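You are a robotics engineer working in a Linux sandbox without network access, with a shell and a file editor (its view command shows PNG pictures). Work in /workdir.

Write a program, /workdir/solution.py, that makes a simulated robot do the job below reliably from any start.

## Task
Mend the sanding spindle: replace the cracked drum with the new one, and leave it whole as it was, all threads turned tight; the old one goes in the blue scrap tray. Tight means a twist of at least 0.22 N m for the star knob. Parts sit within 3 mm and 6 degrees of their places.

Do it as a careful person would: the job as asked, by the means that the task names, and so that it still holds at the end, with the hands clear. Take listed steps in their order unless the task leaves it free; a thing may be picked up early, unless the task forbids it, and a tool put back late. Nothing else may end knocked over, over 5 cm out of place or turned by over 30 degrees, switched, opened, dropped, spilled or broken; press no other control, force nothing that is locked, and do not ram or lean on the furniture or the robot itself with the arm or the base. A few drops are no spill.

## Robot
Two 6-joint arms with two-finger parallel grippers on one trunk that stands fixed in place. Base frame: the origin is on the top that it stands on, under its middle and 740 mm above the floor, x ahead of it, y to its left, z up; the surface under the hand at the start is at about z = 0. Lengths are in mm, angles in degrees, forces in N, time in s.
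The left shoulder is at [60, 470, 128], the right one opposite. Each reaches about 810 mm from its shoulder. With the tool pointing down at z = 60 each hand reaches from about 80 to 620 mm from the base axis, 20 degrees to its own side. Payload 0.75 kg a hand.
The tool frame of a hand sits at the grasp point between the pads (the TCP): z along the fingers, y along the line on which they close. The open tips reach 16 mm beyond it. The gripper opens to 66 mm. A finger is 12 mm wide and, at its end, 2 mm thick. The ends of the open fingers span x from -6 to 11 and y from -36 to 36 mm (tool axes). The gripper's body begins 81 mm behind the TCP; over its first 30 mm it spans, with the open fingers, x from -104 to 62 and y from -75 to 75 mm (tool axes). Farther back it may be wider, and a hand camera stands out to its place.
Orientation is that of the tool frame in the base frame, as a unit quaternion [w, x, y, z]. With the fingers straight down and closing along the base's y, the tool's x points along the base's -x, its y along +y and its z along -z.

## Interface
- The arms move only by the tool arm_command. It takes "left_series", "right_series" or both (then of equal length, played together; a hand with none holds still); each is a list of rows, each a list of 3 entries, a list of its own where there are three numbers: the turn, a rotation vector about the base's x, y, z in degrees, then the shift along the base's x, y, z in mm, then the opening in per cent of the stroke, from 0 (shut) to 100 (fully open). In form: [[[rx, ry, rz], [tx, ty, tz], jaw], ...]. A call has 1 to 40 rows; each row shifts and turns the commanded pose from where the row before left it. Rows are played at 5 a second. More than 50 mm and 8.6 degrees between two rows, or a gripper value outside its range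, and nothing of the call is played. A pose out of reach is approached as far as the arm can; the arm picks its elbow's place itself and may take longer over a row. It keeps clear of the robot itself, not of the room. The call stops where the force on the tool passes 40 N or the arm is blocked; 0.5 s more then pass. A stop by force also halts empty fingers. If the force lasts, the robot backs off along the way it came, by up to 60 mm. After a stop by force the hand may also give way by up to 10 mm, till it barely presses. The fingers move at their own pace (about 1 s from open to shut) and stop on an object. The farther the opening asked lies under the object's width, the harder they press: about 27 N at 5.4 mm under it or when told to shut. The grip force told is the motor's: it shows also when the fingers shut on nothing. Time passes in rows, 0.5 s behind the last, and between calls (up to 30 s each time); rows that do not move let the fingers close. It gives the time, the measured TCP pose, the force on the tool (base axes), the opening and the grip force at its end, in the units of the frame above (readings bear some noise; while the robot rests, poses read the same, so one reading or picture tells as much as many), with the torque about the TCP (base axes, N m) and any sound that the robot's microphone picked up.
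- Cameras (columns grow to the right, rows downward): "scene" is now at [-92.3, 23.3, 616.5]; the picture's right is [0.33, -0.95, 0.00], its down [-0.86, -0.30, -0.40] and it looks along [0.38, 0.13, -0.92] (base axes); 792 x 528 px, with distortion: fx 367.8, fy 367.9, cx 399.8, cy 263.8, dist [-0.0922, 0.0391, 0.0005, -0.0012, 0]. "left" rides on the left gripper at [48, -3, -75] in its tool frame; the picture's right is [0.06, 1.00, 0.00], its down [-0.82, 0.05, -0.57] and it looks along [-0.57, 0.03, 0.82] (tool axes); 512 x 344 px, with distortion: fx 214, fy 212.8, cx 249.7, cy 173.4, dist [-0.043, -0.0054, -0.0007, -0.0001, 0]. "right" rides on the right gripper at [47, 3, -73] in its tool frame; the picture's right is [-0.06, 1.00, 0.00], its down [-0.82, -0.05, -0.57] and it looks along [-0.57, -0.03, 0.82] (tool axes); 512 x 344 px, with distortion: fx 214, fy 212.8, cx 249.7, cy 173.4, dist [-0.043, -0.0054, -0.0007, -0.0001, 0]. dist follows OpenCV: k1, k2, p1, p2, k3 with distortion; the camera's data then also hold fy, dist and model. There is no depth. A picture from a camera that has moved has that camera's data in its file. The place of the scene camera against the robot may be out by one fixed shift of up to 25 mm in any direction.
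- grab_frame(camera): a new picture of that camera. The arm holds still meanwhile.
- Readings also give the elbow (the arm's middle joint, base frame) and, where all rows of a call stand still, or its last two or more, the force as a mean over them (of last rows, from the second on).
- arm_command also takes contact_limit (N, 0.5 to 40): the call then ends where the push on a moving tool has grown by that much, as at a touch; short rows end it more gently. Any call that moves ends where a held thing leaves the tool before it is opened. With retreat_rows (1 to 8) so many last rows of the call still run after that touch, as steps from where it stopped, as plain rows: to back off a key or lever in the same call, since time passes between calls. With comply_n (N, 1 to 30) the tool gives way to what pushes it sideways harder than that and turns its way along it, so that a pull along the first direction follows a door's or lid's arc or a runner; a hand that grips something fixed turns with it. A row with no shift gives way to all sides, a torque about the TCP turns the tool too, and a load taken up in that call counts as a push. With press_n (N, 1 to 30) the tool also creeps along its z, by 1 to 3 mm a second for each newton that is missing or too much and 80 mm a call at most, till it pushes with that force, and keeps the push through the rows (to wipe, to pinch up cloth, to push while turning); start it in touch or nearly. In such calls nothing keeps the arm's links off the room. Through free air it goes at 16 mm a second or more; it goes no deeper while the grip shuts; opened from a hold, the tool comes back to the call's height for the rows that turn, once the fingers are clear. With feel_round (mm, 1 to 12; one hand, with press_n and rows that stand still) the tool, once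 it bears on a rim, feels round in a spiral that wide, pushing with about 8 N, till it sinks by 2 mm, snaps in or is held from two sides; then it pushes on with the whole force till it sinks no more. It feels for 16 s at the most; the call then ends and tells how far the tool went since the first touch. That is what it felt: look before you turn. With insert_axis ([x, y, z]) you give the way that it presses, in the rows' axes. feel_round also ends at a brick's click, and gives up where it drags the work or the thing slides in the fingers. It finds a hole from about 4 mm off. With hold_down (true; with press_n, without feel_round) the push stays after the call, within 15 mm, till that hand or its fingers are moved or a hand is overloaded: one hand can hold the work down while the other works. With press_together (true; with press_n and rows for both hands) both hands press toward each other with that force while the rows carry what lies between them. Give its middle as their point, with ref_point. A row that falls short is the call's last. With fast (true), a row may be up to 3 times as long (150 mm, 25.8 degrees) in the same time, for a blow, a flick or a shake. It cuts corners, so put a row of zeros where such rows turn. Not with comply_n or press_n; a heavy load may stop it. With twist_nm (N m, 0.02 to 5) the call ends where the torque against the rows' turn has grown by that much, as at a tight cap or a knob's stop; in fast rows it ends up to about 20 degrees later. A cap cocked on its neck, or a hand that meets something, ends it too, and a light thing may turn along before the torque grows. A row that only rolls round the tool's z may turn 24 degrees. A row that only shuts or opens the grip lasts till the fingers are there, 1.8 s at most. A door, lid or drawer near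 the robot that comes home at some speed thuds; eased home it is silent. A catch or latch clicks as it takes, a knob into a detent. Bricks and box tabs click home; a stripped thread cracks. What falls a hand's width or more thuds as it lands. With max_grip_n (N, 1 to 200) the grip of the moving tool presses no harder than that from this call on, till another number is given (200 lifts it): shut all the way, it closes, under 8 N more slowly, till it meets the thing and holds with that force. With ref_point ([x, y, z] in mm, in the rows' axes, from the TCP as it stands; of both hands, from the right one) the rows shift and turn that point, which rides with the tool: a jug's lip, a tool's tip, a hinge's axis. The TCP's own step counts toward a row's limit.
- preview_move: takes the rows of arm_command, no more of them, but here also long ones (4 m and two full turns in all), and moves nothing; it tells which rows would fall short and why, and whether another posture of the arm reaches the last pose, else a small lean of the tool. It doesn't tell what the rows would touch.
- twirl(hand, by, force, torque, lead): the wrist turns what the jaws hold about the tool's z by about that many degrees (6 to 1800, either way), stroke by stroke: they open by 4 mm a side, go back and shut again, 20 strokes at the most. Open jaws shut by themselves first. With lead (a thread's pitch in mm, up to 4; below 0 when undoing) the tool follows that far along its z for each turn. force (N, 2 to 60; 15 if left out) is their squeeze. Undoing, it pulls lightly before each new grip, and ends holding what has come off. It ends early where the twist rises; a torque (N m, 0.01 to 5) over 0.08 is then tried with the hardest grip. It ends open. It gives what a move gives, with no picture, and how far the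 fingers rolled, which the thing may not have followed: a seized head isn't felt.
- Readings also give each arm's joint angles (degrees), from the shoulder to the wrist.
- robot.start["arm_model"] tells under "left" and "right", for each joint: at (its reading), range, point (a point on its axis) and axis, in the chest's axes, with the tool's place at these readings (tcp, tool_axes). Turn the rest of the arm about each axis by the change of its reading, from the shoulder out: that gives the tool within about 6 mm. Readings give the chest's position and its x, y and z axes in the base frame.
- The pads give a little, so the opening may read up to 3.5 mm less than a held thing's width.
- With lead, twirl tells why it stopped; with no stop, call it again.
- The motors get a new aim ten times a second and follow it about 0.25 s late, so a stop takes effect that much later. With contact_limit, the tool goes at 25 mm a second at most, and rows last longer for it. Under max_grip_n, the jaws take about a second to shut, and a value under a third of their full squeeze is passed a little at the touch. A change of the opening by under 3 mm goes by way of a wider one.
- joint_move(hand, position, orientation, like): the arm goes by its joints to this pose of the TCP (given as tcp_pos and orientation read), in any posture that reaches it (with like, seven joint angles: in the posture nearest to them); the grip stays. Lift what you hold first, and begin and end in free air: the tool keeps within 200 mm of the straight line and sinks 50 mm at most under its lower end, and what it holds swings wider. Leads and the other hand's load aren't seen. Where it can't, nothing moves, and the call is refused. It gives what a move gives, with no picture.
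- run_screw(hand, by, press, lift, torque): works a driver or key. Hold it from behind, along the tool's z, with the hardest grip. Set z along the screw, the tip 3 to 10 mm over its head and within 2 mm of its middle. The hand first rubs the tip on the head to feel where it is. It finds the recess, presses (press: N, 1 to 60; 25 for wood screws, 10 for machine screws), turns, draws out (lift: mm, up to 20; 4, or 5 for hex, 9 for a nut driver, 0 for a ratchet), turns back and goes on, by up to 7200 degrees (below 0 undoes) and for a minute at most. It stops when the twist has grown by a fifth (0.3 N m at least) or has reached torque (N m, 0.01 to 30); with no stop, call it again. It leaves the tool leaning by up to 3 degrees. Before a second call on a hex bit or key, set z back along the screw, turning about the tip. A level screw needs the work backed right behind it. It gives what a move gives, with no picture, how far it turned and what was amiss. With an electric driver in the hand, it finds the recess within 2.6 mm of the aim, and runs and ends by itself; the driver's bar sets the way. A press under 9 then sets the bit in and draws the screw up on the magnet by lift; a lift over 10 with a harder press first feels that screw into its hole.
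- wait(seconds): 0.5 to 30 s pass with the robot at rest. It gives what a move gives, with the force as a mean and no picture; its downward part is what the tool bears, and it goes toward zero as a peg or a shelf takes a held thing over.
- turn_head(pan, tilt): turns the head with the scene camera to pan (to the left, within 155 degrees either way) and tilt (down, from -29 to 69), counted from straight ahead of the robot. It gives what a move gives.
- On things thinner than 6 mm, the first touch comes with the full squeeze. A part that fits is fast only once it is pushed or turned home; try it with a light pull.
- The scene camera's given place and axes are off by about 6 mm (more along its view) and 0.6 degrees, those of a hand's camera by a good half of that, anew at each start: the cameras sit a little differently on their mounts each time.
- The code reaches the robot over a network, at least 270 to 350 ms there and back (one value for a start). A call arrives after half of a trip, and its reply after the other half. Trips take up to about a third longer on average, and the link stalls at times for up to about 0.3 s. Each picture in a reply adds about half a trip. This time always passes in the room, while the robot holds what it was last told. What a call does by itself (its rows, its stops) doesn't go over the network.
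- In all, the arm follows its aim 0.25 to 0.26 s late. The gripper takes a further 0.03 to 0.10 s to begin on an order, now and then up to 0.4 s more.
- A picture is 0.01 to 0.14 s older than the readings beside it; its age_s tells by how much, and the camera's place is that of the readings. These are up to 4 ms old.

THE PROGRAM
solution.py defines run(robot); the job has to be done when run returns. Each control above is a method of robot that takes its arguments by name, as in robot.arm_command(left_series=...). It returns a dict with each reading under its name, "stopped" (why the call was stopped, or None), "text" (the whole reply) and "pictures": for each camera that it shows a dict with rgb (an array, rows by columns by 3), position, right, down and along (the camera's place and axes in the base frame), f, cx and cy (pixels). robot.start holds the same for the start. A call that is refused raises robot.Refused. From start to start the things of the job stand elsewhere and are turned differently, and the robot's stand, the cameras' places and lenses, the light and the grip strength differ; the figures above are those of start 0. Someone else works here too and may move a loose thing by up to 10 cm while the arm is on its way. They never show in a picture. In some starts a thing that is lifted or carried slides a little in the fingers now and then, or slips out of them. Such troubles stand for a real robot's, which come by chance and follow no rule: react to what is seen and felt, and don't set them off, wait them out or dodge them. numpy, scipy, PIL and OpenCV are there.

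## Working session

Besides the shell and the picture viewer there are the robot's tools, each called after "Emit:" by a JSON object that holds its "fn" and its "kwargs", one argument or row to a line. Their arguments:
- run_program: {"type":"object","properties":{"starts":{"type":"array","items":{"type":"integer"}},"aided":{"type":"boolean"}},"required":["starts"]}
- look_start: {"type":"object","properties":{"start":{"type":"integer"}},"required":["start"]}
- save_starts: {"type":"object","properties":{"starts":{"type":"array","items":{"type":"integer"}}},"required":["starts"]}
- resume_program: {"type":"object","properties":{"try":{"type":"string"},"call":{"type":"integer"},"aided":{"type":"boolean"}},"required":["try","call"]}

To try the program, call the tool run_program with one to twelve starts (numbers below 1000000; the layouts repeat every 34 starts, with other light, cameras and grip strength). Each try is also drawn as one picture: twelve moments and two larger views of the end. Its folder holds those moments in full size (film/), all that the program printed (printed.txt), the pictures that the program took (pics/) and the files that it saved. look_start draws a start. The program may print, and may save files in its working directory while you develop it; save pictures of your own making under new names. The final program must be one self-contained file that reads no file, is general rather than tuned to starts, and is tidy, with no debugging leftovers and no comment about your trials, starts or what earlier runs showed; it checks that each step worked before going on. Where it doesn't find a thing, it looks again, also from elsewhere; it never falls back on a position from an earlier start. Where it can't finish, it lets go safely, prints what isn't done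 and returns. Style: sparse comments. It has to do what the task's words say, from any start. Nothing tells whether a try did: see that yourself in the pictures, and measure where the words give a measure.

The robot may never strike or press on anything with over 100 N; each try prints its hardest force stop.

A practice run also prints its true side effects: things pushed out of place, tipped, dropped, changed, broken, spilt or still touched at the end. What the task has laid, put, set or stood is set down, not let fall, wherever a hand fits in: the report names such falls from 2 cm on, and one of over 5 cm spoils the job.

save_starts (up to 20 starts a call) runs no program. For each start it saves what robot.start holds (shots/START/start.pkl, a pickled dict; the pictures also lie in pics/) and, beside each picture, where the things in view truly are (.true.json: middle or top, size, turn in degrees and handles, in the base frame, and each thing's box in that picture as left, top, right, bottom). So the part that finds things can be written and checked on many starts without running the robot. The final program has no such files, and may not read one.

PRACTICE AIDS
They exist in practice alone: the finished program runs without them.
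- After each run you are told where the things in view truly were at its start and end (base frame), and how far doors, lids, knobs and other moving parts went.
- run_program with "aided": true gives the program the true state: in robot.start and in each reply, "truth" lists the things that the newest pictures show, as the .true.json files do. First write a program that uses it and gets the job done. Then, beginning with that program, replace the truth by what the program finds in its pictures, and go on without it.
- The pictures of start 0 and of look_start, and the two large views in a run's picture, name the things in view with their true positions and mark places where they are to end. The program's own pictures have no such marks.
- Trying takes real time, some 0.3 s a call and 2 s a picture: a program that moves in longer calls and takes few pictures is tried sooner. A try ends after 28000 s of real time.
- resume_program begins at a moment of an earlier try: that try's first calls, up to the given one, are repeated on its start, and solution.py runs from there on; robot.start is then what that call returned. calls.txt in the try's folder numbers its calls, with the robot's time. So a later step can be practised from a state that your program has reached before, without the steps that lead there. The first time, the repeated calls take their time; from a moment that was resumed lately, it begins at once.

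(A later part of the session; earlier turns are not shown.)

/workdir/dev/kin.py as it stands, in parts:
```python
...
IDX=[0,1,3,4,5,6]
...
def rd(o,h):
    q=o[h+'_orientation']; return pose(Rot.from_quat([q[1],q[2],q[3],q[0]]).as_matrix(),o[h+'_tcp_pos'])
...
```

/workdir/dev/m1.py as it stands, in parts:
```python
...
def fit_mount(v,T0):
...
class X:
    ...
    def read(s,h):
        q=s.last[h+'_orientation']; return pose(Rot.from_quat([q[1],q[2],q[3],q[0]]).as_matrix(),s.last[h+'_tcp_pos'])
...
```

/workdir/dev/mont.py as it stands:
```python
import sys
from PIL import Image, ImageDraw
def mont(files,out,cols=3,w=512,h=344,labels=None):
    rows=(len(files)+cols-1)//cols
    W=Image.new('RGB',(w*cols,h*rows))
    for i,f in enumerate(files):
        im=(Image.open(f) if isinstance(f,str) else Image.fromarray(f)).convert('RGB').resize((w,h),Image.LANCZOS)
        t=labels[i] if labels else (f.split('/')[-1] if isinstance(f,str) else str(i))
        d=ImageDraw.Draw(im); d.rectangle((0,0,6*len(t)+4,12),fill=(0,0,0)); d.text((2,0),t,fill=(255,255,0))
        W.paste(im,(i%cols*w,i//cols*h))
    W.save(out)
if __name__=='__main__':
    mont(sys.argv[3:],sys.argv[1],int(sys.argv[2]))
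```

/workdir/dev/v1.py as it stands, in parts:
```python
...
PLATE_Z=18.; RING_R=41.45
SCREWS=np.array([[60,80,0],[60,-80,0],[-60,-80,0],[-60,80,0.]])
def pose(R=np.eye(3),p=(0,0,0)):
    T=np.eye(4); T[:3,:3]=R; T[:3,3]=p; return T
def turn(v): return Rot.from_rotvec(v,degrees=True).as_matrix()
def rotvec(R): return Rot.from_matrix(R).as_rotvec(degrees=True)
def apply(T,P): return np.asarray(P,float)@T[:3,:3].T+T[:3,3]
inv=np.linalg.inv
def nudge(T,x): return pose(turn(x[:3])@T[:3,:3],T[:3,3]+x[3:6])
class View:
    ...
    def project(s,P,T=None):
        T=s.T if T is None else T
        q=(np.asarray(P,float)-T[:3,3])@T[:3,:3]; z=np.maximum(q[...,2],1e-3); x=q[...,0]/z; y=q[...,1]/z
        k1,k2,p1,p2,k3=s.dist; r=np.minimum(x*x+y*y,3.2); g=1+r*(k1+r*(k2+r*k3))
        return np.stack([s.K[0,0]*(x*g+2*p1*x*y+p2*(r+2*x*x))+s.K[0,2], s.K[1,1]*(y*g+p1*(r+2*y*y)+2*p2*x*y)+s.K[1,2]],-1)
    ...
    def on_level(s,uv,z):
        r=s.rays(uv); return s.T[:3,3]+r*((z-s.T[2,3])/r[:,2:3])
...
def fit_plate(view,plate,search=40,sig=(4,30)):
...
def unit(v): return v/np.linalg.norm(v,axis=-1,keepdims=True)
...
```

```bash
cd /workdir; cat > /tmp/t.py <<'EOF'
import sys,glob; sys.path.insert(0,'/workdir/dev')
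exec(open('/workdir/dev/v1.py').read()); exec(open('/workdir/dev/m1.py').read())
from kin import rd,IDX
out=[]
for d in sorted(glob.glob('/workdir/runs/*'))[-6:]:
    log=pickle.load(open(d+'/log.pkl','rb')); st=log[0][3]; th={t['name']:t for t in st['truth']}; pl=pose(p=th['star knob']['centre'][:2]+[0.])
    mount={}; D={'left':[],'right':[]}; err={h:np.zeros(6) for h in D}
    for n,t,k,o,last in log[1:]:
        if n!='grab_frame': continue
        h=k['camera']; v=View(o['pictures'][h]); T=rd(last,h)
        if t=='calib': mount[h]=fit_mount(v,inv(T)@v.read); continue
        T=v.read@inv(inv(T)@v.read)
        v.T=nudge(T,err[h])@mount[h]; r=fit_plate(v,pl,40,(4,30))
        if r is None: print('none'); continue
        A=v.T@inv(mount[h]); e=np.r_[rotvec(A[:3,:3]@T[:3,:3].T),A[:3,3]-T[:3,3]]
        if len(r['ks'])>=3: err[h]=e
        if d.endswith(('start2','start12')): print(h[0],T[:3,3].round(),e.round(1),r['n'],len(r['ks']),np.abs(r['scr']).max().round(2) if len(r['ks']) else '')
        v.rgb=v.img=v.grey=v.red=None
        D[h].append(dict(T=T,q=np.array(last[h+'_joint angles'])[IDX],e=r['e'],su=r['su'],ks=r['ks'],K=v.K,dist=v.dist,err=e,M=last[h+'_moment'],F=last[h+'_contact_force']))
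    out.append((d,st['arm_model'],pl,mount,D))
pickle.dump(out,open('/workdir/dev/kindata.pkl','wb'))
EOF
python3 /tmp/t.py | grep -v mount
```

```text
r [178. -73. 275.] [-0.3  0.4  1.7  3.2 -2.3 -0.9] 56 4 0.2
r [180. -66. 217.] [-0.4 -0.1  1.8  0.9 -3.4 -1.7] 50 4 0.39
r [180. -72. 167.] [-0.9  0.5  1.6  2.7 -2.  -1.4] 47 3 0.26
r [179. -74. 174.] [-0.4  1.1  1.7  2.  -2.3 -1.3] 48 2 0.03
r [182. -69. 218.] [-0.1  1.2  1.8  2.2 -3.9 -1. ] 52 2 0.08
r [180. -69. 285.] [-0.5  1.   1.7  2.2 -2.5 -1.2] 55 2 0.1
r [179. -68. 212.] [-1.2  0.9  1.6 -0.  -2.8 -0.8] 50 3 0.17
r [178. -71. 220.] [-1.2  0.6  1.9  2.  -3.9 -0.9] 49 3 0.06
r [178. -71. 220.] [-1.1  0.4  1.7  1.2 -4.  -0.8] 49 3 0.15
r [ 177. -202.  134.] [-0.7  1.2  1.6  1.4 -2.5  0.6] 58 3 0.29
r [ 185. -318.  205.] [-0.2  1.4  1.8  0.5 -3.1  0.5] 60 4 0.29
r [  66. -255.  218.] [ 0.1 -0.   1.6  0.6 -5.5 -2.2] 59 2 0.39
r [  68. -247.  134.] [ 0.   0.1  1.5  1.4 -4.1 -2.5] 59 2 0.4
r [ 119. -372.  214.] [-0.2  1.   1.8  0.2 -4.2  1. ] 60 4 0.38
r [ 238. -220.  221.] [-0.2  1.   1.6  0.5 -1.7  1. ] 59 3 0.41
l [185.  -5. 278.] [-4.4  3.2 -1.6 -2.8 -0.1 12.8] 52 4 0.14
l [184. -14. 272.] [-0.8  4.2 -1.6 -2.2  0.9 -1.9] 50 4 0.22
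l [178. -66. 165.] [-2.8  4.1 -0.4 -4.2  0.5  4.4] 48 3 0.29
l [177. -72. 156.] [-2.4  4.1 -0.7 -4.8  0.2  4.5] 46 3 0.17
l [177. -70. 157.] [-2.5  4.3 -0.5 -4.6  0.2  5. ] 47 3 0.13
l [176. -67. 173.] [-2.6  4.2 -0.8 -3.8 -2.7  5.7] 47 3 0.14
l [176. -67. 181.] [-2.6  4.  -1.1 -4.2 -1.2  5.3] 48 2 0.02
l [177. -67. 170.] [-2.8  4.1 -0.8 -3.7 -2.1  7.9] 47 3 0.1
l [180.  61. 227.] [-2.5  5.3 -0.1 -3.2  2.6  1.6] 56 3 0.38
l [179.  62. 144.] [-2.5  4.2  1.3 -6.8 -2.5  4.7] 58 3 0.2
l [182. 176. 196.] [-2.9  3.8  1.1 -8.9 -1.1  3.3] 60 4 0.37
l [ 69. 115. 222.] [ -2.2   4.1   0.9 -11.1   1.3   2.5] 59 3 0.48
l [ 69. 108. 133.] [-2.2  4.4  1.7 -9.7 -0.4  2.4] 59 2 0.29
l [121. 224. 215.] [ -2.8   4.6   0.5 -10.3   0.8   3.4] 60 4 0.35
l [238.  88. 220.] [-3.3  3.7  0.4 -6.7 -2.5  5.3] 59 4 0.23
r [181. -23. 274.] [ 1.8 -1.6 -2.  -6.7 11.8 -0.7] 51 4 0.21
r [180. -16. 213.] [ 1.6 -1.7 -1.9 -6.4 11.  -2. ] 49 4 0.2
r [179. -20. 170.] [ 1.5 -1.9 -1.8 -6.8 11.2 -1.3] 49 3 0.12
r [180. -23. 178.] [ 1.8 -1.1 -1.7 -5.9 11.4 -1.8] 46 2 0.07
r [182. -20. 218.] [ 2.1 -1.1 -1.7 -6.2 11.1 -0.8] 48 2 0.02
r [180. -17. 282.] [ 1.6 -0.9 -1.8 -5.7 14.2  0.1] 52 2 0.12
r [179. -19. 213.] [ 2.1 -0.6 -1.8 -7.   9.7 -2. ] 48 3 0.26
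r [179. -21. 219.] [ 1.7 -0.8 -1.9 -6.1  8.5 -1.9] 49 3 0.11
r [179. -21. 220.] [ 1.6 -0.7 -1.9 -5.9  9.  -1.8] 49 3 0.16
r [ 179. -149.  135.] [ 2.  -1.3 -1.7 -5.2  9.1  0. ] 58 4 0.29
r [ 181. -270.  205.] [ 2.3 -1.7 -1.6 -4.8  6.1  0.3] 60 4 0.42
r [  69. -204.  216.] [  2.7  -1.2  -1.9 -11.3   9.   -0.4] 60 2 0.61
r [  69. -197.  134.] [ 2.8 -1.1 -1.7 -9.6  8.7 -2.5] 60 2 0.52
r [ 121. -322.  214.] [ 2.2 -1.7 -1.7 -7.2  5.7  3.6] 61 4 0.53
r [ 235. -173.  221.] [ 2.3 -1.8 -1.6 -3.5  9.2  0.1] 59 4 0.52
l [179. -12. 275.] [ -1.9  -1.6   1.8  -5.3 -10.7  -0.8] 51 3 0.17
l [181. -21. 208.] [-1.9 -1.9  1.4 -4.6 -9.8 -1.6] 48 3 0.1
l [179. -20. 172.] [ -1.3  -2.4   1.2  -5.9 -11.1  -2.5] 48 2 0.06
l [179. -18. 179.] [-2.3 -2.2  1.4 -5.1 -9.4 -2.4] 44 2 0.02
l [180. -20. 218.] [-2.3 -1.9  1.4 -4.7 -9.9 -1.2] 47 2 0.04
l [181. -22. 261.] [-2.4 -1.8  1.8 -5.2 -9.5 -1.2] 52 2 0.05
l [179. -21. 209.] [-2.3 -2.   1.5 -6.3 -9.7 -1.9] 48 3 0.11
l [178. -18. 227.] [ -1.9  -2.    1.7  -6.7 -10.1  -1.6] 48 3 0.18
l [177. -18. 227.] [-2.1 -2.1  1.7 -7.4 -9.8 -1.4] 49 3 0.15
l [177. 109. 128.] [ -1.5  -2.1   0.7  -4.2 -10.3  -0.2] 58 3 0.36
l [182. 230. 205.] [-1.4 -2.3  1.1 -1.9 -7.5 -0.1] 60 4 0.33
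l [ 70. 162. 220.] [-2.4 -1.9  1.2 -7.5 -9.9 -1. ] 60 3 0.44
l [ 69. 161. 135.] [ -2.3  -1.5   0.8  -6.7 -10.4  -1.9] 60 3 0.38
l [120. 277. 216.] [-2.1 -2.2  0.9 -2.7 -7.5  2. ] 60 4 0.56
l [239. 133. 219.] [-1.5 -2.7  1.3 -3.4 -9.4 -0.3] 59 4 0.35
```

```bash
cd /workdir; cat > /tmp/t.py <<'EOF'
import sys,glob; sys.path.insert(0,'/workdir/dev')
from v1 import *
from kin import fk,ik,IDX
import pickle
np.set_printoptions(precision=2, suppress=True, linewidth=200)
data=pickle.load(open('/workdir/dev/kindata.pkl','rb'))
def frames(m,q):
    T=np.eye(4); ax=[];pt=[]
    for k,i in enumerate(IDX):
        a=unit(np.array(m['axis'][i])); p=np.array(m['point'][i]); ax.append(T[:3,:3]@a); pt.append(apply(T,p)+[0,0,128])
        R=turn(a*(q[k]-m['at'][i])); T=T@pose(R,p-R@p)
    return np.array(ax),np.array(pt)
def basis(m,o):
    ax,pt=frames(m,o['q']); p=o['T'][:3,3]
    J=np.r_[ax.T,np.cross(ax,p-pt).T*np.pi/180]
    g=np.array([0,0,-1.]); com=apply(o['T'],[-10,0,-120])
    lever=lambda k,c: np.cross(c-pt[k],g)@ax[k]/300
    fl=[J[:,1]*(lever(1,pt[4])+.7*lever(1,pt[2])),J[:,2]*lever(2,pt[4]),J[:,4]*lever(4,com),J[:,3]*lever(3,com)]
    return np.c_[J,np.array(fl).T,np.eye(6)]
class V(View):
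    def __init__(s,o): s.K=o['K']; s.dist=o['dist']
for mode,sig in (('joints',[3]*6+[1e-3]*4+[1e-3]*6),('flex',[3]*6+[2]*4+[1e-3]*6),('flex+const',[3]*6+[2]*4+[.5]*3+[3]*3)):
  print(mode); tot=[]
  for d,am,pl,mount,D in data:
    for h in D:
        obs=[o for o in D[h] if len(o['ks'])>=2]; B=[basis(am[h],o) for o in obs]; vs=[V(o) for o in obs]
        S=apply(pl,SCREWS+[0,0,PLATE_Z]); n=len(sig)
        def one(o,v,T,M):
            v.T=T@M
            return np.r_[(np.linalg.norm(v.on_level(o['e'][::2],PLATE_Z)[:,:2]-pl[:2,3],axis=1)-RING_R)/.4,((v.project(S[o['ks']])-o['su'])/.2).ravel()]
        def res(x):
            M=nudge(mount[h],np.r_[x[n:n+3],np.cross(np.radians(x[n:n+3]),mount[h][:3,3]-[0,0,16])+x[n+3:n+6]])
            return np.concatenate([one(o,v,nudge(o['T'],b@x[:n]),M) for o,v,b in zip(obs,vs,B)]+[x[:n]/sig,x[n:n+3]/.35,x[n+3:]/.3])
        r=least_squares(res,np.zeros(n+6),loss='soft_l1',x_scale=np.r_[sig,[.3]*6])
        e=np.array([o['err']-b@r.x[:n] for o,b in zip(obs,B)]); tot.append(r.cost)
        if mode!='joints': print(d[-7:],h[0],round(r.cost),r.x[:10],r.x[n:n+3],'res',e.std(0)[3:])
  print(np.mean(tot))
EOF
time python3 /tmp/t.py
```

```text
joints
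671.0678224871542
flex
_start0 l 694 [ 0.63  0.92  1.08 -2.87  0.79 -3.46 -0.39 -1.57  6.88  5.78] [-0.35 -0.9   0.39] res [2.46 1.95 1.39]
_start0 r 477 [ 0.52  0.21 -0.28 -0.24 -1.93  6.42 -0.07  0.83 -2.82 -0.98] [-0.02 -0.39  0.07] res [10.8   5.42  4.  ]
start12 l 2112 [ -0.67   0.07  -0.9    4.03  -0.56  -0.58  -0.2    0.88 -11.71 -12.83] [ 0.37 -0.57  0.04] res [1.51 1.59 2.95]
start12 r 349 [-0.49  0.04 -0.23  0.34  0.6  -1.79 -0.1   0.51 -1.93 -2.65] [-0.61 -0.39 -0.11] res [0.88 1.25 1.26]
start16 l 739 [ 1.24  1.57  2.4  -4.53  1.18  1.08 -0.59 -3.76  5.48  0.41] [0.81 0.04 0.02] res [1.51 2.16 1.98]
start16 r 371 [ 2.    1.41 -0.89 -5.   -1.12  4.8  -0.36  0.38  0.27 -0.61] [-0.1  -0.44  0.06] res [2.17 0.84 0.96]
_start2 l 636 [ 1.26 -0.47  1.4  -1.16 -2.81  1.15  0.2  -0.97  0.51  1.44] [-0.19 -0.01 -0.35] res [1.75 1.17 0.93]
_start2 r 662 [ 0.86 -0.19 -0.29 -0.   -2.3   1.64  0.02  0.4  -3.31 -2.33] [-0.01 -0.47  0.08] res [2.38 1.74 1.6 ]
start21 l 342 [ 0.71 -0.04  0.98 -0.12 -1.28  2.65 -0.03 -0.93  4.27  1.06] [-0.3   0.03 -0.03] res [1.22 0.96 1.08]
start21 r 249 [ 0.47  1.34 -0.41 -2.31  0.61 -5.18 -0.32 -0.16  3.44  3.05] [-0.67 -0.84 -0.04] res [1.15 0.94 1.03]
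_start3 l 354 [-0.47  0.09  0.7   0.35  1.06  0.85 -0.16 -0.65 -0.93 -2.94] [ 0.37 -0.31 -0.  ] res [0.76 1.14 1.06]
_start3 r 303 [ 0.77  0.91  0.01 -2.88 -0.11 -3.19 -0.19  0.04  1.41  0.67] [-0.35 -0.17  0.01] res [1.34 1.08 1.12]
607.4605239244878
flex+const
_start0 l 679 [ 0.8  -0.62  2.1  -2.98  0.69 -3.14 -0.06 -2.05  5.81  4.69] [-0.49 -0.85  0.3 ] res [2.52 1.43 1.8 ]
_start0 r 387 [ 0.2   1.77 -1.23 -0.02 -1.3   8.4  -0.51  0.74 -1.18  0.5 ] [-0.46 -0.14  0.08] res [10.97  5.53  4.03]
start12 l 1976 [ -1.13   0.9   -1.78   3.55  -1.92  -1.27  -0.32   1.7   -3.21 -23.98] [-0.14  0.1   0.06] res [1.14 1.7  2.93]
start12 r 264 [-0.14  1.61 -1.59  0.49  1.52 -1.71 -0.51  0.61 -1.09 -1.33] [-0.6  -0.15 -0.07] res [0.87 1.24 1.03]
start16 l 623 [ 1.63  0.25  1.87 -4.63  2.35  1.72 -0.37 -3.16  4.32  2.76] [ 0.66 -0.22 -0.05] res [1.89 2.01 2.73]
start16 r 296 [ 1.72  2.92 -1.58 -4.97 -0.04  5.11 -0.77  0.06 -0.12  0.34] [-0.4  -0.36  0.04] res [2.06 1.4  0.89]
_start2 l 379 [ 0.17 -0.56  1.9  -1.22 -3.24  1.03  0.2  -1.3  -0.26 -0.21] [-0.03  0.1  -0.19] res [0.94 1.02 0.98]
_start2 r 348 [-0.18  2.23 -1.15 -0.01 -1.97  1.13 -0.6  -0.13 -1.9  -2.25] [-0.28 -0.45  0.13] res [0.93 2.74 1.06]
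start21 l 224 [ 0.03 -0.51  1.   -0.06 -1.72  2.61  0.07 -0.91 10.12 -2.5 ] [-0.14  0.2  -0.  ] res [0.66 1.02 1.11]
start21 r 201 [ 0.63  2.01 -0.87 -2.09  1.12 -4.04 -0.53 -0.37  4.    3.9 ] [-0.94 -0.66 -0.07] res [1.4  0.99 0.95]
_start3 l 278 [-0.04  0.96 -0.4   0.37  1.91  1.14 -0.4  -0.2  -1.53 -2.4 ] [ 0.21 -0.29 -0.02] res [0.99 1.29 1.12]
_start3 r 249 [ 0.89  2.27 -0.91 -2.79  0.89 -3.66 -0.53  0.1   1.42  2.55] [-0.49 -0.32 -0.06] res [1.61 1.48 0.92]
491.8166822203305
real	0m24.393s
user	0m48.045s
sys	0m0.072s
```

```bash
cd /workdir; cat > dev/m2.py <<'EOF'
import pickle
np.set_printoptions(precision=1, suppress=True, linewidth=200,floatmode='fixed')
DOWN=np.diag([-1.,1.,-1.]); UP=np.array([0,0,1.])
def upright(yaw): return turn([0,0,yaw])@DOWN
def wrap(a): return (a+180)%360-180
class Arm:
    def __init__(s,job,name):
        s.job=job; s.name=name; s.err=np.zeros(6); s.jaw=100.; s.mount=None
        s.shoulder=np.array(job.robot.start['arm_model'][name]['point'][1][:2])
        s.note(job.robot.start); s.aim=s.read.copy(); s.fixed=False
    def note(s,o):
        q=o[s.name+'_orientation']; s.read=pose(Rot.from_quat([q[1],q[2],q[3],q[0]]).as_matrix(),o[s.name+'_tcp_pos'])
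        s.width=o[s.name+'_grip_width']; s.force=np.array(o[s.name+'_contact_force']); s.moment=np.array(o[s.name+'_moment']); s.q=o[s.name+'_joint angles']
    @property
    def true(s): return nudge(s.read,s.err)
    def to_read(s,T): return pose(turn(s.err[:3]).T@T[:3,:3],T[:3,3]-s.err[3:])
    def azimuth(s,p): d=p[:2]-s.shoulder; return np.degrees(np.arctan2(d[1],d[0]))
    def split(s,T):
        a=np.cross(-UP,T[:3,2]); tilt=a/(np.linalg.norm(a)+1e-12)*np.degrees(np.arccos(np.clip(-T[2,2],-1,1)))
        az=s.azimuth(T[:3,3]); return np.r_[T[:3,3],tilt[:2],az+wrap(rotvec(turn(tilt).T@T[:3,:3]@DOWN)[2]-az)]
    def rows(s,A,B,step):
        a,b=s.split(A),s.split(B); d=b-a
        n=int(max(1,np.ceil(1.3*max(np.linalg.norm(d[:3])/step,np.linalg.norm(d[3:])/8.3))))
        t=np.linspace(0,1,n+1); t=t-.25*np.sin(2*np.pi*t)/(2*np.pi)
        W=[pose(turn([*x[3:5],0])@upright(x[5]),x[:3]) for x in a+t[:,None]*d]
        return [[rotvec(Q[:3,:3]@P[:3,:3].T).tolist(),(Q[:3,3]-P[:3,3]).tolist(),s.jaw] for P,Q in zip(W,W[1:])]
    def play(s,rows,tag='',**k):
        for i in range(0,len(rows),40):
            o=s.job.call('arm_command',**{s.name+'_series':rows[i:i+40]},**k)
            if o['stopped']: break
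        s.show(tag,o); return o
    def show(s,tag,o):
        extra=[l for l in o['text'].split('\n') if not l.startswith(('left','right','chest','head','time_s'))]
        print(f'{len(s.job.log):3d} {o["time_s"]:5.0f}',s.name[0],tag,s.split(s.true),'lag',s.read[:3,3]-s.aim[:3,3],'F',s.force,'M',s.moment*10,'w',s.width,*extra)
    def shake(s,r=4.,dz=1.):
        path=[np.zeros(3)]+[a*np.array([np.cos(i*np.pi/2),np.sin(i*np.pi/2),dz*np.cos(i*np.pi/2+1)]) for i,a in enumerate(np.linspace(r,.3,12))]+[np.zeros(3)]
        return [[[0,0,0],d.tolist(),s.jaw] for d in np.diff(path,axis=0)]
    def move(s,*goals,step=35,settle=False,tag='move',**k):
        rows=[]
        for T in goals:
            B=s.to_read(T); rows+=s.rows(s.aim,B,step); s.aim=B
        if settle: rows+=s.shake()
        o=s.play(rows,tag,**k)
        if settle or o['stopped']: s.aim=s.read.copy()
        return o
    def shift(s,d,**k):
        T=nudge(s.aim,s.err); T[:3,3]+=d; return s.move(T,**k)
    def roll(s,a,rise=0.,rate=23,**k):
        n=int(np.ceil(abs(a)/rate)); ax=-s.aim[:3,2]
        s.aim=nudge(s.aim,np.r_[ax*a,0,0,rise])
        return s.play([[(ax*a/n).tolist(),[0,0,rise/n],s.jaw]]*n,'roll',**k)
    def grip(s,jaw,**k):
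        s.jaw=float(jaw); return s.play([[[0,0,0],[0,0,0],s.jaw]],'grip',**k)
    def look(s,tag=''):
        v=s.job.look(s.name,tag)
        if s.mount is not None: s.read=v.read@inv(s.given); v.T=s.true@s.mount
        return v
    def calibrate(s):
        v=s.look('calib'); s.given=inv(s.read)@v.read; s.mount=fit_mount(v,s.given)
    def fix(s,tag=''):
        v=s.look(tag); r=fit_plate(v,s.job.plate,40,(.5,3) if s.fixed else (4,30))
        if r is None: print('no plate'); return v
        T=v.T@inv(s.mount); s.err=np.r_[rotvec(T[:3,:3]@s.read[:3,:3].T),T[:3,3]-s.read[:3,3]]; s.fixed=True
        print('      fix',tag,s.split(T),'err',s.err,r['n'],len(r['ks']))
        return v
    def servo(s,T,tol=.6,tag=''):
        for i in range(4):
            s.move(T,settle=True); v=s.fix(tag); d=s.true[:3,3]-T[:3,3]
            if np.hypot(*d[:2])<tol and abs(d[2])<2 and np.linalg.norm(rotvec(s.true[:3,:3]@T[:3,:3].T))<.8: break
        return v
    def lower_to(s,z,step=8):
        for i in range(3):
            d=z-s.true[2,3]
            if d>-.7: break
            s.shift([0,0,d],step=step,tag='lower')
class Job:
    def __init__(s,robot):
        s.robot=robot; s.log=[]; s.arms={}; s.arms={h:Arm(s,h) for h in ('left','right')}
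    def call(s,name,tag='',**k):
        o=getattr(s.robot,name)(**k); s.log.append((name,tag,k,o,{h:(a.true,a.mount) for h,a in s.arms.items()}))
        if 'left_tcp_pos' in o:
            for a in s.arms.values(): a.note(o)
        return o
    def look(s,c,tag=''):
        o=s.call('grab_frame',tag,camera=c); s.truth={t['name']:t for t in o.get('truth',[])}; return View(o['pictures'][c])
    def tr(s,*names):
        for n in names:
            t=s.truth.get(n); print('      truth',n,t and (t['centre'],t['yaw'],t['tilt'],t['foot_top_z']))
    def save(s): pickle.dump(s.log,open('log.pkl','wb'))
EOF
sed -n '/^def finger_outline/,/^    return np.array(P)/p;/^def fit_mount/,/^    return T/p' dev/m1.py > dev/v2.py
cat > dev/e5.py <<'EOF'
def run(robot):
    j=Job(robot); th={t['name']:t for t in robot.start['truth']}
    c=np.array(th['star knob']['centre'][:2]+[0.]); j.plate=pose(p=c)
    L,R=j.arms['left'],j.arms['right']
    at=lambda p,z,yaw: pose(upright(yaw),[p[0],p[1],z])
    def park(p,drop,yaw):
        R.move(at(c,max(R.true[2,3],drop+150),yaw)); R.fix('carry')
        R.move(at(p,R.true[2,3],yaw),at(p,drop+35,yaw),settle=True); R.fix('carry')
        R.shift([0,0,-15],step=8)
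        R.shift([0,0,-40],step=3,contact_limit=5); R.look('down'); j.tr(name)
        R.grip(100); R.look('released'); j.tr(name)
        R.shift([0,0,50],step=15); R.look('above'); R.move(at(p,200,yaw)); R.look('above')
    try:
        L.move(at([200,330],290,0)); R.move(at([200,-330],290,0))
        L.calibrate(); R.calibrate()
        R.move(at(c,220,0)); R.fix(); R.servo(at(c,200,-80)); R.servo(at(c,135,-80))
        name='star knob'
        for i in range(9):
            R.grip(0); R.roll(310,1.3); R.look(); j.tr(name)
            if i==8: break
            R.grip(85); R.roll(-310)
        R.shift([0,0,30],step=5); R.look('held'); j.tr(name)
        park([60,-180],24,60)
        name='clamp washer'
        R.move(at(c,200,0)); R.servo(at(c,150,0)); R.lower_to(119); R.fix('pre'); R.grip(0); R.look('held'); j.tr(name)
        R.shift([0,0,35],step=5); R.look('held'); j.tr(name,'sanding sleeve')
        park([70,-270],21,60)
        name='sanding sleeve'
        R.move(at(c,200,0)); R.servo(at(c,150,0)); R.servo(at(c,80,0)); R.grip(0); R.look('held'); j.tr(name)
        R.shift([0,0,115],step=6); R.fix('held'); j.tr(name,'cracked drum')
        park([200,-300],58,60)
        R.move(at(c,200,0)); R.servo(at(c,150,0)); print(j.truth)
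        R.move(at([200,-330],290,0)); j.look('scene')
    finally: j.save()
EOF
cat dev/v1.py dev/v2.py dev/m2.py dev/e5.py > solution.py
```

```text
(no output)
```

Emit:
{"fn": "run_program", "kwargs": {
  "starts": [0],
  "aided": true
}}

```text
start 0: the program ran to its end; ended at 317 s after 155 calls; force stops 0; side effects: none; picture: runs/008_start0/film.png
truly, at the start (base frame, mm): new drum middle [193.0, -207.0, 38.0], turned -36.0 degrees; sanding sleeve middle [180.0, -20.0, 61.0], turned -90.0 degrees; clamp washer middle [180.0, -20.0, 105.0], turned -90.0 degrees; star knob middle [180.0, -20.0, 123.0], turned -90.0 degrees; blue scrap tray top [120.0, 250.0, 4.0], turned -90.0 degrees; leaflet middle [401.0, -4.0, 133.0], turned -94.0 degrees; scrap tray middle [120.0, 250.0, 18.0], turned -90.0 degrees
truly, at the end (base frame, mm): new drum middle [193.0, -207.0, 38.0], turned -36.0 degrees; sanding sleeve middle [199.0, -300.0, 39.0], turned -29.0 degrees; clamp washer middle [67.0, -272.0, 7.0], turned -30.0 degrees; star knob middle [59.0, -178.0, 12.0], turned -32.0 degrees; cracked drum middle [180.0, -20.0, 60.0], turned -90.0 degrees; blue scrap tray top [120.0, 250.0, 4.0], turned -90.0 degrees; scrap tray middle [120.0, 250.0, 18.0], turned -90.0 degrees; leaflet middle [401.0, -4.0, 133.0], turned -94.0 degrees
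1 -299.7   99.3    0.3    1.8   60.5] lag [-2.4 -3.1 -6.5] F [ 0.9  0.2 -6.4] M [ 1.4 -1.6  0.0] w 65.7
143   292 r move [ 196.7 -300.9  192.3   -0.8    0.9   59.8] lag [-3.3 -0.9 -7.7] F [-0.1  0.3 -5.9] M [ 2.3 -0.8  0.1] w 65.7
145   296 r move [180.4 -19.4 194.0  -1.1   0.2   0.2] lag [ 0.4  0.6 -6.0] F [ -3.2 -14.1  -5.8] M [ 1.9 -1.4 -0.4] w 65.7
146   300 r move [180.4 -19.9 143.2  -1.4   0.4  -0.1] lag [ 0.4  0.1 -6.8] F [2.2 6.0 2.9] M [-2.3  0.1 -0.1] w 65.7
      fix  [179.5 -19.2 143.3  -1.7   0.3   0.0] err [ 0.6 -1.5 -6.3 -2.8  4.3 -4.4] 53 2
148   304 r move [180.6 -21.4 147.2  -0.4   0.1  -0.0] lag [ 0.6 -1.4 -2.8] F [ 0.3  2.2 -1.2] M [-1.2 -0.3  0.1] w 65.7
      fix  [180.4 -19.4 148.0  -0.6  -0.0   0.1] err [ 0.6 -1.5 -6.3 -3.2  4.2 -4.2] 54 2
150   308 r move [179.4 -20.4 149.4  -0.0   0.1   0.1] lag [-0.6 -0.4 -0.6] F [-0.2 -4.9 -4.9] M [ 1.8 -1.7  0.3] w 65.7
      fix  [179.7 -18.2 149.9  -0.3   0.1   0.1] err [ 0.5 -1.4 -6.3 -3.1  4.4 -4.1] 54 2
152   313 r move [179.6 -19.5 151.5   0.1  -0.1  -0.0] lag [-0.4  0.5  1.5] F [ 0.5  2.6 -3.1] M [ 1.9  0.4 -0.3] w 65.7
      fix  [179.9 -17.5 152.0  -0.2  -0.1   0.0] err [ 0.5 -1.4 -6.3 -3.2  4.6 -4.1] 54 2
{'new drum': {'name': 'new drum', 'centre': [193.0, -207.0, 38.0], 'size': [38.0, 38.0, 76.0], 'yaw': -36.0, 'tilt': 0, 'foot_top_z': [0.0, 76.0]}, 'sanding sleeve': {'name': 'sanding sleeve', 'centre': [199.0, -300.0, 39.0], 'size': [43.0, 43.0, 79.0], 'yaw': -29.0, 'tilt': 0, 'foot_top_z': [0.0, 79.0]}, 'clamp washer': {'name': 'clamp washer', 'centre': [67.0, -272.0, 7.0], 'size': [44.0, 44.0, 13.0], 'yaw': -30.0, 'tilt': 0, 'foot_top_z': [0.0, 13.0]}, 'star knob': {'name': 'star knob', 'centre': [59.0, -178.0, 12.0], 'size': [39.0, 39.0, 24.0], 'yaw': -32.0, 'tilt': 0, 'foot_top_z': [0.0, 24.0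]}, 'cracked drum': {'name': 'cracked drum', 'centre': [180.0, -20.0, 60.0], 'size': [38.0, 38.0, 76.0], 'yaw': -90.0, 'tilt': 0, 'foot_top_z': [22.0, 98.0]}, 'blue scrap tray': {'name': 'blue scrap tray', 'top': [120.0, 250.0, 4.0], 'size': [142.0, 102.0], 'yaw': -90.0}, 'leaflet': {'name': 'leaflet', 'centre': [401.0, -4.0, 133.0], 'size': [420.0, 193.0, 265.0], 'yaw': -94.0, 'tilt': 0, 'foot_top_z': [0.0, 265.0]}, 'scrap tray': {'name': 'scrap tray', 'centre': [120.0, 250.0, 18.0], 'size': [150.0, 110.0, 35.0], 'yaw': -90.0, 'tilt': 0, 'foot_top_z': [0.0, 35.0]}}
154   316 r move [ 199.1 -325.7  296.5    0.9   -0.0   -0.1] lag [-0.9  4.3  6.5] F [ 0.7  2.6 -1.8] M [ 0.9 -2.1 -0.3] w 65.7
```

```bash
cd /workdir; cut -c1-230 $(ls -d runs/* | tail -1)/printed.txt | sed -n '12,112p' | grep -v " grip .*w 5[56]" | sed 's/  */ /g'
```

```text
 fix [181.3 -20.4 201.3 -0.4 0.3 -80.2] err [ 0.8 -1.3 -6.4 -5.0 7.2 -4.0] 52 2
 13 28 r move [178.2 -20.7 198.7 -0.3 0.1 -79.8] lag [-1.8 -0.7 -1.3] F [-0.1 -2.9 -4.0] M [ 2.1 -0.6 0.0] w 65.9
 fix [180.1 -21.8 199.0 -0.5 0.3 -79.7] err [ 0.7 -1.3 -6.3 -4.9 7.2 -4.3] 52 2
 15 33 r move [180.5 -20.9 138.9 0.5 -0.2 -80.0] lag [ 0.5 -0.9 3.9] F [1.5 4.0 0.8] M [-0.9 0.3 -0.3] w 65.9
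 fix [182.6 -23.3 139.6 0.3 0.2 -79.9] err [ 0.9 -1.2 -6.1 -4.6 6.2 -3.9] 47 1
 17 37 r move [179.5 -21.9 136.3 0.1 0.1 -80.0] lag [-0.5 -1.9 1.3] F [-2.5 -3.0 -1.6] M [-0.5 0.7 -0.2] w 65.9
 fix [181.3 -23.1 136.3 -0.1 0.2 -80.2] err [ 0.8 -1.3 -6.3 -4.5 6.2 -4.3] 48 1
 19 41 r move [180.4 -19.9 133.5 0.1 -0.1 -80.2] lag [ 0.4 0.1 -1.5] F [-2.5 -5.8 -3.8] M [ 2.4 0.1 -0.1] w 65.9
 fix [181.8 -21.3 133.5 -0.3 0.1 -80.1] err [ 0.8 -1.4 -6.2 -4.6 6.2 -4.6] 48 1
 21 46 r move [180.3 -20.1 136.1 -0.3 -0.0 -79.6] lag [ 0.3 -0.1 1.1] F [-1.2 -6.0 -2.5] M [ 1.4 -1.3 0.0] w 65.9
 fix [182.0 -21.2 136.7 -0.5 0.3 -79.6] err [ 0.9 -1.4 -6.2 -4.5 6.0 -4.5] 49 1
 23 48 r grip [178.6 -18.7 136.1 -0.1 -0.0 -79.3] lag [-1.8 1.6 -0.1] F [-0.7 0.5 0.2] M [0.4 2.1 0.4] w 38.0
 24 52 r roll [178.7 -18.7 137.3 -1.0 -1.2 230.2] lag [-1.7 1.6 -0.2] F [ 2.5 11.1 7.3] M [-4.7 -2.2 0.0] w 38.0
 truth star knob ([180.0, -20.0, 124.0], -141.0, 0, [112.0, 136.0])
 27 58 r roll [180.6 -18.8 133.7 -0.5 0.1 -79.7] lag [ 0.2 1.5 -3.8] F [ 4.5 14.7 2.0] M [-1.7 1.1 0.1] w 56.1
 28 60 r grip [178.6 -18.6 133.9 -0.5 0.1 -79.5] lag [-1.8 1.7 -3.6] F [ 1.3 9.3 -0.2] M [-2.5 -0.1 0.0] w 37.6
 29 63 r roll [179.2 -18.2 135.4 -1.4 -1.1 229.8] lag [-1.2 2.1 -3.4] F [ 5.0 15.8 3.0] M [-3.6 -2.2 0.0] w 37.4
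 truth star knob ([180.0, -20.0, 126.0], 165.0, 0, [113.0, 138.0])
 32 69 r roll [180.3 -18.7 134.3 -0.5 0.2 -79.3] lag [-0.1 1.6 -4.5] F [ 3.9 14.9 2.1] M [-2.1 0.9 -0.2] w 56.5
 33 71 r grip [178.7 -19.0 134.3 -0.5 0.2 -79.6] lag [-1.7 1.3 -4.5] F [ 4.3 13.4 1.6] M [-3.3 4.8 0.2] w 37.4
 34 74 r roll [179.0 -18.8 136.4 -1.7 -0.7 230.2] lag [-1.4 1.5 -3.7] F [ 1.9 14.0 2.7] M [-4.3 -2.1 -0.3] w 37.4
 truth star knob ([180.0, -20.0, 127.0], 115.0, 0, [115.0, 139.0])
 37 80 r roll [182.5 -17.9 135.4 -0.6 0.3 -79.4] lag [ 2.1 2.4 -4.7] F [ 5.0 14.0 1.6] M [-2.1 1.3 -0.2] w 56.3
 38 82 r grip [178.5 -17.5 135.7 -0.6 0.4 -79.4] lag [-1.9 2.8 -4.4] F [ 1.7 10.3 0.8] M [-2.3 3.3 0.5] w 37.6
 39 85 r roll [179.7 -17.8 137.5 -1.5 -1.2 230.0] lag [-0.7 2.5 -3.9] F [ 3.0 13.2 1.4] M [-3.7 -2.0 -0.3] w 37.6
 truth star knob ([180.0, -20.0, 128.0], 63.0, 0, [116.0, 140.0])
 42 91 r roll [181.0 -17.9 136.0 -0.3 0.4 -79.3] lag [ 0.6 2.4 -5.4] F [ 3.4 11.2 0.2] M [-1.2 0.7 0.1] w 55.6
 43 93 r grip [178.4 -17.4 136.0 -0.4 0.3 -79.5] lag [-2.0 2.9 -5.4] F [ 0.2 6.2 -0.8] M [-1.8 0.6 -0.3] w 37.4
 44 96 r roll [179.9 -17.5 138.3 -1.4 -1.1 230.1] lag [-0.5 2.8 -4.4] F [ 4.5 15.5 3.4] M [-4.6 -3.0 -0.4] w 37.4
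 truth star knob ([180.0, -20.0, 129.0], 8.0, 0, [117.0, 141.0])
 47 102 r roll [180.3 -18.0 138.0 -0.4 0.3 -79.3] lag [-0.1 2.3 -4.7] F [ 5.1 15.6 1.1] M [-2.1 0.9 -0.2] w 56.3
 48 104 r grip [178.9 -18.0 137.7 -0.6 0.3 -79.4] lag [-1.5 2.3 -5.0] F [ 3.6 13.6 0.4] M [-2.2 3.3 0.3] w 37.4
 49 108 r roll [179.6 -18.3 139.9 -1.8 -1.0 229.8] lag [-0.8 2.0 -4.1] F [ 3.3 12.2 2.9] M [-4.8 -2.3 -0.3] w 37.4
 truth star knob ([180.0, -20.0, 131.0], -42.0, 0, [119.0, 143.0])
 52 113 r roll [181.4 -18.2 139.4 -0.6 0.3 -79.4] lag [ 1.0 2.1 -4.6] F [ 2.2 8.0 -1.4] M [ 1.7 0.5 -0.3] w 56.5
 53 115 r grip [178.6 -18.1 139.5 -0.7 0.3 -79.5] lag [-1.8 2.2 -4.5] F [ 2.8 11.1 -0.1] M [-2.5 3.5 -0.1] w 37.8
 54 119 r roll [179.5 -18.1 141.6 -1.7 -1.0 230.0] lag [-0.9 2.2 -3.7] F [ 2.0 10.6 1.6] M [-4.6 -2.9 0.0] w 37.8
 truth star knob ([180.0, -20.0, 132.0], -92.0, 0, [120.0, 144.0])
 57 124 r roll [180.9 -17.8 141.5 -0.6 0.4 -79.4] lag [ 0.5 2.5 -3.8] F [ 4.4 14.4 1.2] M [-1.5 1.9 0.2] w 55.6
 58 126 r grip [178.6 -17.6 141.6 -0.5 0.2 -79.2] lag [-1.8 2.7 -3.7] F [0.5 6.8 0.5] M [-1.8 3.1 0.4] w 37.8
 59 130 r roll [181.2 -17.0 142.3 -1.3 -0.7 226.8] lag [ 0.8 3.3 -4.3] F [ 4.8 19.7 0.9] M [-1.8 -0.2 -3.6] w 37.6
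 truth star knob ([180.0, -20.0, 132.0], -166.0, 0, [120.0, 144.0])
 62 135 r roll [181.4 -18.2 142.3 -0.5 0.4 -79.3] lag [ 1.0 2.1 -4.3] F [ 3.9 11.0 -0.6] M [-0.4 0.3 -0.1] w 56.3
 63 137 r grip [178.8 -17.7 142.5 -0.4 0.3 -79.3] lag [-1.6 2.6 -4.1] F [1.4 9.6 0.1] M [ 1.7 -1.3 -0.1] w 37.4
 64 141 r roll [180.4 -17.6 142.4 -1.6 -0.5 227.2] lag [ 0.0 2.7 -5.5] F [ 2.5 15.6 -0.1] M [-2.4 -0.6 -5.0] w 37.4
 truth star knob ([180.0, -20.0, 132.0], 135.0, 0, [120.0, 144.0])
 66 144 r move [180.0 -19.2 167.2 -2.1 -0.3 230.3] lag [ -0.4 1.1 -10.7] F [ 0.3 1.2 -5.9] M [ 2.5 -0.7 -0.3] w 37.4
 truth star knob ([180.0, -21.0, 157.0], 138.0, 1, [145.0, 169.0])
 68 151 r move [179.6 -17.7 177.5 -1.9 1.8 60.5] lag [-0.4 2.3 3.5] F [1.3 3.9 2.8] M [-1.9 -0.3 0.3] w 37.4
 fix carry [180.9 -17.3 177.6 -2.0 1.4 60.2] err [ 0.7 -1.7 -6.4 -1.2 5.2 -4.3] 48 2
 70 157 r move [ 59.7 -179.0 66.0 -1.7 1.2 60.0] lag [-0.3 1.0 7.0] F [-0.1 3.5 -0.8] M [ 0.2 -0.6 0.4] w 37.4
 fix carry [ 56.5 -180.4 66.7 -1.6 1.1 60.3] err [ 0.8 -1.7 -6.1 -2.1 2.3 -3.9] 59 2
 72 159 r move [ 58.7 -181.0 53.2 -1.1 1.1 60.2] lag [-0.1 0.9 1.8] F [0.7 1.4 4.4] M [-2.2 -0.5 0.2] w 37.4
 73 163 r move [ 59.2 -180.5 22.9 -1.1 1.3 60.4] lag [ 0.4 1.4 11.5] F [-0.5 -5.1 -1.2] M [ 2.7 -0.9 0.2] w 37.4 stopped in row 16 (right hand): the force on the tool changed by as much as was asked; the commanded po
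 truth star knob ([59.0, -177.0, 12.0], -32.0, 1, [0.0, 25.0])
 75 165 r grip [ 59.3 -180.0 22.7 -0.8 1.3 60.4] lag [ 0.1 0.5 -0.2] F [-0.1 -0.6 0.4] M [-2.4 0.9 -0.5] w 65.9
 truth star knob ([59.0, -178.0, 12.0], -32.0, 0, [0.0, 24.0])
 77 168 r move [ 59.8 -182.4 68.0 -1.7 1.4 60.3] lag [ 0.6 -1.9 -4.9] F [ 1.3 0.1 -6.5] M [ 2.1 0.7 -0.5] w 65.9
 79 170 r move [ 59.5 -176.6 193.3 -0.8 0.3 60.1] lag [-0.5 3.4 -6.7] F [-0.2 2.8 -2.3] M [-1.1 0.8 0.0] w 65.9
 81 173 r move [179.1 -16.6 194.4 -0.6 -0.7 0.6] lag [-0.9 3.4 -5.6] F [ -2.8 -12.4 -5.5] M [ 1.9 -0.9 -0.1] w 65.9
 82 177 r move [180.4 -17.9 145.4 -0.8 -0.5 -0.0] lag [ 0.4 2.1 -4.6] F [-1.7 -8.4 -2.6] M [ 0.6 -0.6 0.4] w 65.9
 fix [179.3 -14.5 145.8 -0.9 -0.6 -0.2] err [ 0.8 -1.6 -6.3 -3.4 4.1 -3.9] 49 2
 84 181 r move [180.5 -19.2 144.9 -0.3 0.1 -0.1] lag [ 0.5 0.8 -5.1] F [ 1.4 1.9 -1.5] M [-0.4 -0.9 0.1] w 65.9
 fix [181.1 -17.6 145.0 -0.7 0.2 -0.1] err [ 0.7 -1.4 -6.3 -3.0 4.2 -4.1] 48 2
 86 185 r move [179.7 -20.1 150.3 -0.1 0.2 -0.2] lag [-0.3 -0.1 0.3] F [3.3 8.6 1.1] M [-0.9 1.3 0.1] w 65.9
 fix [179.8 -18.3 150.6 -0.3 0.1 -0.1] err [ 0.6 -1.4 -6.3 -3.0 4.5 -3.9] 48 2
 88 190 r move [180.3 -19.8 151.3 -0.1 -0.0 0.2] lag [0.3 0.2 1.3] F [2.2 6.8 0.4] M [ 0.7 0.7 -0.2] w 65.9
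 fix [180.3 -18.2 151.5 -0.3 -0.1 0.3] err [ 0.6 -1.4 -6.3 -2.9 4.5 -4.0] 48 2
 90 192 r lower [179.9 -20.5 126.2 0.7 -0.3 0.3] lag [-0.5 -0.7 7.5] F [1.4 4.6 3.8] M [-2.5 1.5 -0.2] w 65.9
 91 193 r lower [180.1 -19.7 121.4 1.0 -0.6 0.3] lag [-0.3 0.1 9.9] F [1.6 2.0 5.0] M [-2.1 1.1 0.0] w 65.9
 92 194 r lower [180.2 -19.8 119.7 1.0 -0.6 0.3] lag [-0.2 0.0 10.6] F [-0.3 1.9 4.1] M [-2.3 1.2 -0.1] w 65.9
 fix pre [180.3 -18.7 120.1 0.8 -0.4 0.1] err [ 0.6 -1.2 -6.4 -2.6 3.8 -4.2] 49 1
 94 197 r grip [180.3 -21.0 118.2 0.9 -0.3 0.1] lag [-0.4 -0.5 9.3] F [1.4 3.2 5.8] M [-1.5 1.7 0.3] w 43.3
 truth clamp washer ([180.0, -20.0, 105.0], -90.0, 0, [98.0, 111.0])
 96 200 r move [179.7 -21.9 140.8 -0.3 0.2 0.1] lag [-1.0 -1.4 -3.1] F [-1.1 -3.9 -5.5] M [ 2.8 0.0 -0.2] w 43.3
 truth clamp washer ([179.0, -20.0, 127.0], -90.0, 1, [120.0, 134.0])
 truth sanding sleeve ([180.0, -20.0, 61.0], -90.0, 0, [22.0, 101.0])
 98 204 r move [178.1 -20.3 172.1 -0.1 1.5 59.9] lag [-1.9 -0.3 1.1] F [-2.0 -7.8 -6.0] M [ 2.1 -0.2 0.0] w 43.3
 fix carry [178.0 -17.6 172.7 -0.1 1.2 60.0] err [ 0.6 -1.3 -6.3 -0.8 5.3 -4.1] 53 2
100 211 r move [ 69.4 -270.8 66.5 0.9 1.1 60.0] lag [-0.6 -0.8 10.5] F [0.1 0.5 0.0] M [ 1.2 -0.5 0.7] w 43.3
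 fix carry [ 66.5 -272.5 66.2 1.7 1.1 60.3] err [ 1.3 -1.2 -6.2 -1.4 2.2 -5.0] 59 2
102 213 r move [ 69.4 -272.4 52.1 1.9 1.2 60.4] lag [0.6 1.5 1.5] F [-0.2 2.1 4.6] M [-2.2 -0.8 0.3] w 43.3
103 217 r move [ 68.1 -273.6 17.9 1.8 1.3 60.5] lag [-0.7 0.3 7.3] F [-1.2 0.2 -2.4] M [ 2.6 -1.0 0.5] w 43.3 stopped in row 17 (right hand): the force on the tool changed by as much as was asked; the commanded po
 truth clamp washer ([67.0, -272.0, 7.0], -30.0, 1, [0.0, 13.0])
105 219 r grip [ 68.3 -274.0 17.9 1.8 1.4 60.5] lag [ 0.2 -0.4 0.0] F [ 1.3 5.4 -1.8] M [ 2.4 -0.8 0.4] w 65.9
 truth clamp washer ([67.0, -272.0, 7.0], -30.0, 0, [0.0, 13.0])
107 221 r move [ 67.8 -277.9 63.0 1.0 1.8 60.5] lag [-0.3 -4.3 -4.9] F [ 0.3 -0.4 -7.2] M [ 2.3 0.3 -0.5] w 65.9
109 224 r move [ 69.2 -271.5 194.3 -0.6 0.3 59.7] lag [-0.8 -1.5 -5.7] F [ 0.7 0.1 -5.1] M [ 2.1 0.7 -0.2] w 65.9
111 227 r move [177.7 -21.2 194.8 -0.7 -0.1 0.0] lag [-2.3 -1.2 -5.2] F [ -4.5 -13.9 -6.0] M [ 1.9 -1.1 0.0] w 65.9
112 231 r move [179.1 -20.7 141.9 -1.1 0.1 -0.1] lag [-0.9 -0.7 -8.1] F [1.8 6.4 1.6] M [-1.9 1.4 -0.1] w 65.9
 fix [178.1 -17.6 143.2 -1.7 -0.1 -0.2] err [ 1.0 -1.4 -6.2 -2.8 3.5 -4.2] 52 2
114 235 r move [181.5 -19.2 146.9 -0.5 0.1 -0.3] lag [ 1.5 0.8 -3.1] F [ 2.5 6.9 -0.4] M [ 0.4 -0.9 0.1] w 65.9
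 fix [181.8 -16.7 147.2 -1.0 0.1 -0.3] err [ 0.7 -1.4 -6.3 -3.1 4.3 -4.3] 52 2
```

```bash
cd /workdir; grep -m1 -o "stopped in row.*" runs/008_start0/printed.txt; cut -c1-200 runs/008_start0/printed.txt | sed -n '113,145p' | grep -v fix | sed 's/  */ /g' | tail -14; python3 - <<'EOF'
import sys,pickle; sys.path.insert(0,'/workdir/dev')
from mont import mont
log=pickle.load(open('/workdir/runs/008_start0/log.pkl','rb'))
P=[(i+1,t,o['pictures'][k['camera']]['rgb']) for i,(n,t,k,o,_) in enumerate(log) if n=='grab_frame']
print([(i,t) for i,t,_ in P if t])
sel=[67,69,76,78,93,97,99,108,131,142,144,153]
d={i:(t,im) for i,t,im in P}
sel=[min(d,key=lambda k:abs(k-s)) for s in sel]
mont([d[s][1] for s in sel],'/tmp/a.png',3,labels=[f'{s} {d[s][0]}' for s in sel])
print([ [t['yaw'] for t in log[i][3]['truth'] if t['name']=='star knob'] for i in range(52,66)])
EOF
```

```text
stopped in row 16 (right hand): the force on the tool changed by as much as was asked; the commanded pose now lies on the row's line, as far along as the tool got
 truth cracked drum ([180.0, -20.0, 60.0], -90.0, 0, [22.0, 98.0])
132 273 r move [178.4 -17.6 210.7 -0.2 1.3 59.9] lag [-1.6 2.4 2.7] F [-0.8 -3.2 -1.4] M [-1.8 -0.1 -0.1] w 41.8
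134 280 r move [ 200.0 -298.0 101.3 0.6 1.4 60.3] lag [0.0 2.0 8.3] F [ 2.9 3.0 -0.5] M [ 0.4 -1.3 0.4] w 41.8
no plate
136 282 r move [ 199.8 -296.3 89.1 0.9 0.9 60.3] lag [-0.2 1.7 2.8] F [1.8 0.8 4.6] M [-2.3 1.1 0.5] w 41.8
137 286 r move [ 199.5 -296.6 55.8 1.1 1.0 60.4] lag [-0.5 1.4 9.5] F [ 1.5 2.1 -1.9] M [ 1.8 -2.7 0.0] w 41.8 stopped in row 17 (right hand): the force on the tool changed by as much 
 truth sanding sleeve ([199.0, -300.0, 40.0], -29.0, 1, [0.0, 80.0])
139 288 r grip [ 199.1 -297.0 56.3 0.6 1.1 60.4] lag [-0.4 -0.4 0.5] F [ 2.5 2.3 -1.7] M [ 2.3 -1.3 -0.2] w 65.7
 truth sanding sleeve ([199.0, -300.0, 39.0], -29.0, 0, [0.0, 79.0])
141 290 r move [ 197.1 -299.7 99.3 0.3 1.8 60.5] lag [-2.4 -3.1 -6.5] F [ 0.9 0.2 -6.4] M [ 1.4 -1.6 0.0] w 65.7
143 292 r move [ 196.7 -300.9 192.3 -0.8 0.9 59.8] lag [-3.3 -0.9 -7.7] F [-0.1 0.3 -5.9] M [ 2.3 -0.8 0.1] w 65.7
145 296 r move [180.4 -19.4 194.0 -1.1 0.2 0.2] lag [ 0.4 0.6 -6.0] F [ -3.2 -14.1 -5.8] M [ 1.9 -1.4 -0.4] w 65.7
146 300 r move [180.4 -19.9 143.2 -1.4 0.4 -0.1] lag [ 0.4 0.1 -6.8] F [2.2 6.0 2.9] M [-2.3 0.1 -0.1] w 65.7
148 304 r move [180.6 -21.4 147.2 -0.4 0.1 -0.0] lag [ 0.6 -1.4 -2.8] F [ 0.3 2.2 -1.2] M [-1.2 -0.3 0.1] w 65.7
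[(3, 'calib'), (4, 'calib'), (67, 'held'), (69, 'carry'), (71, 'carry'), (74, 'down'), (76, 'released'), (78, 'above'), (80, 'above'), (93, 'pre'), (95, 'held'), (97, 'held'), (99, 'carry'), (101, 'carry'), (104, 'down'), (106, 'released'), (108, 'above'), (110, 'above'), (129, 'held'), (131, 'held'), (133, 'carry'), (135, 'carry'), (138, 'down'), (140, 'released'), (142, 'above'), (144, 'above')]
[[-43.0], [-92.0], [-92.0], [-92.0], [-92.0], [-94.0], [-166.0], [-166.0], [-166.0], [-166.0], [-169.0], [135.0], [135.0], [138.0]]
```

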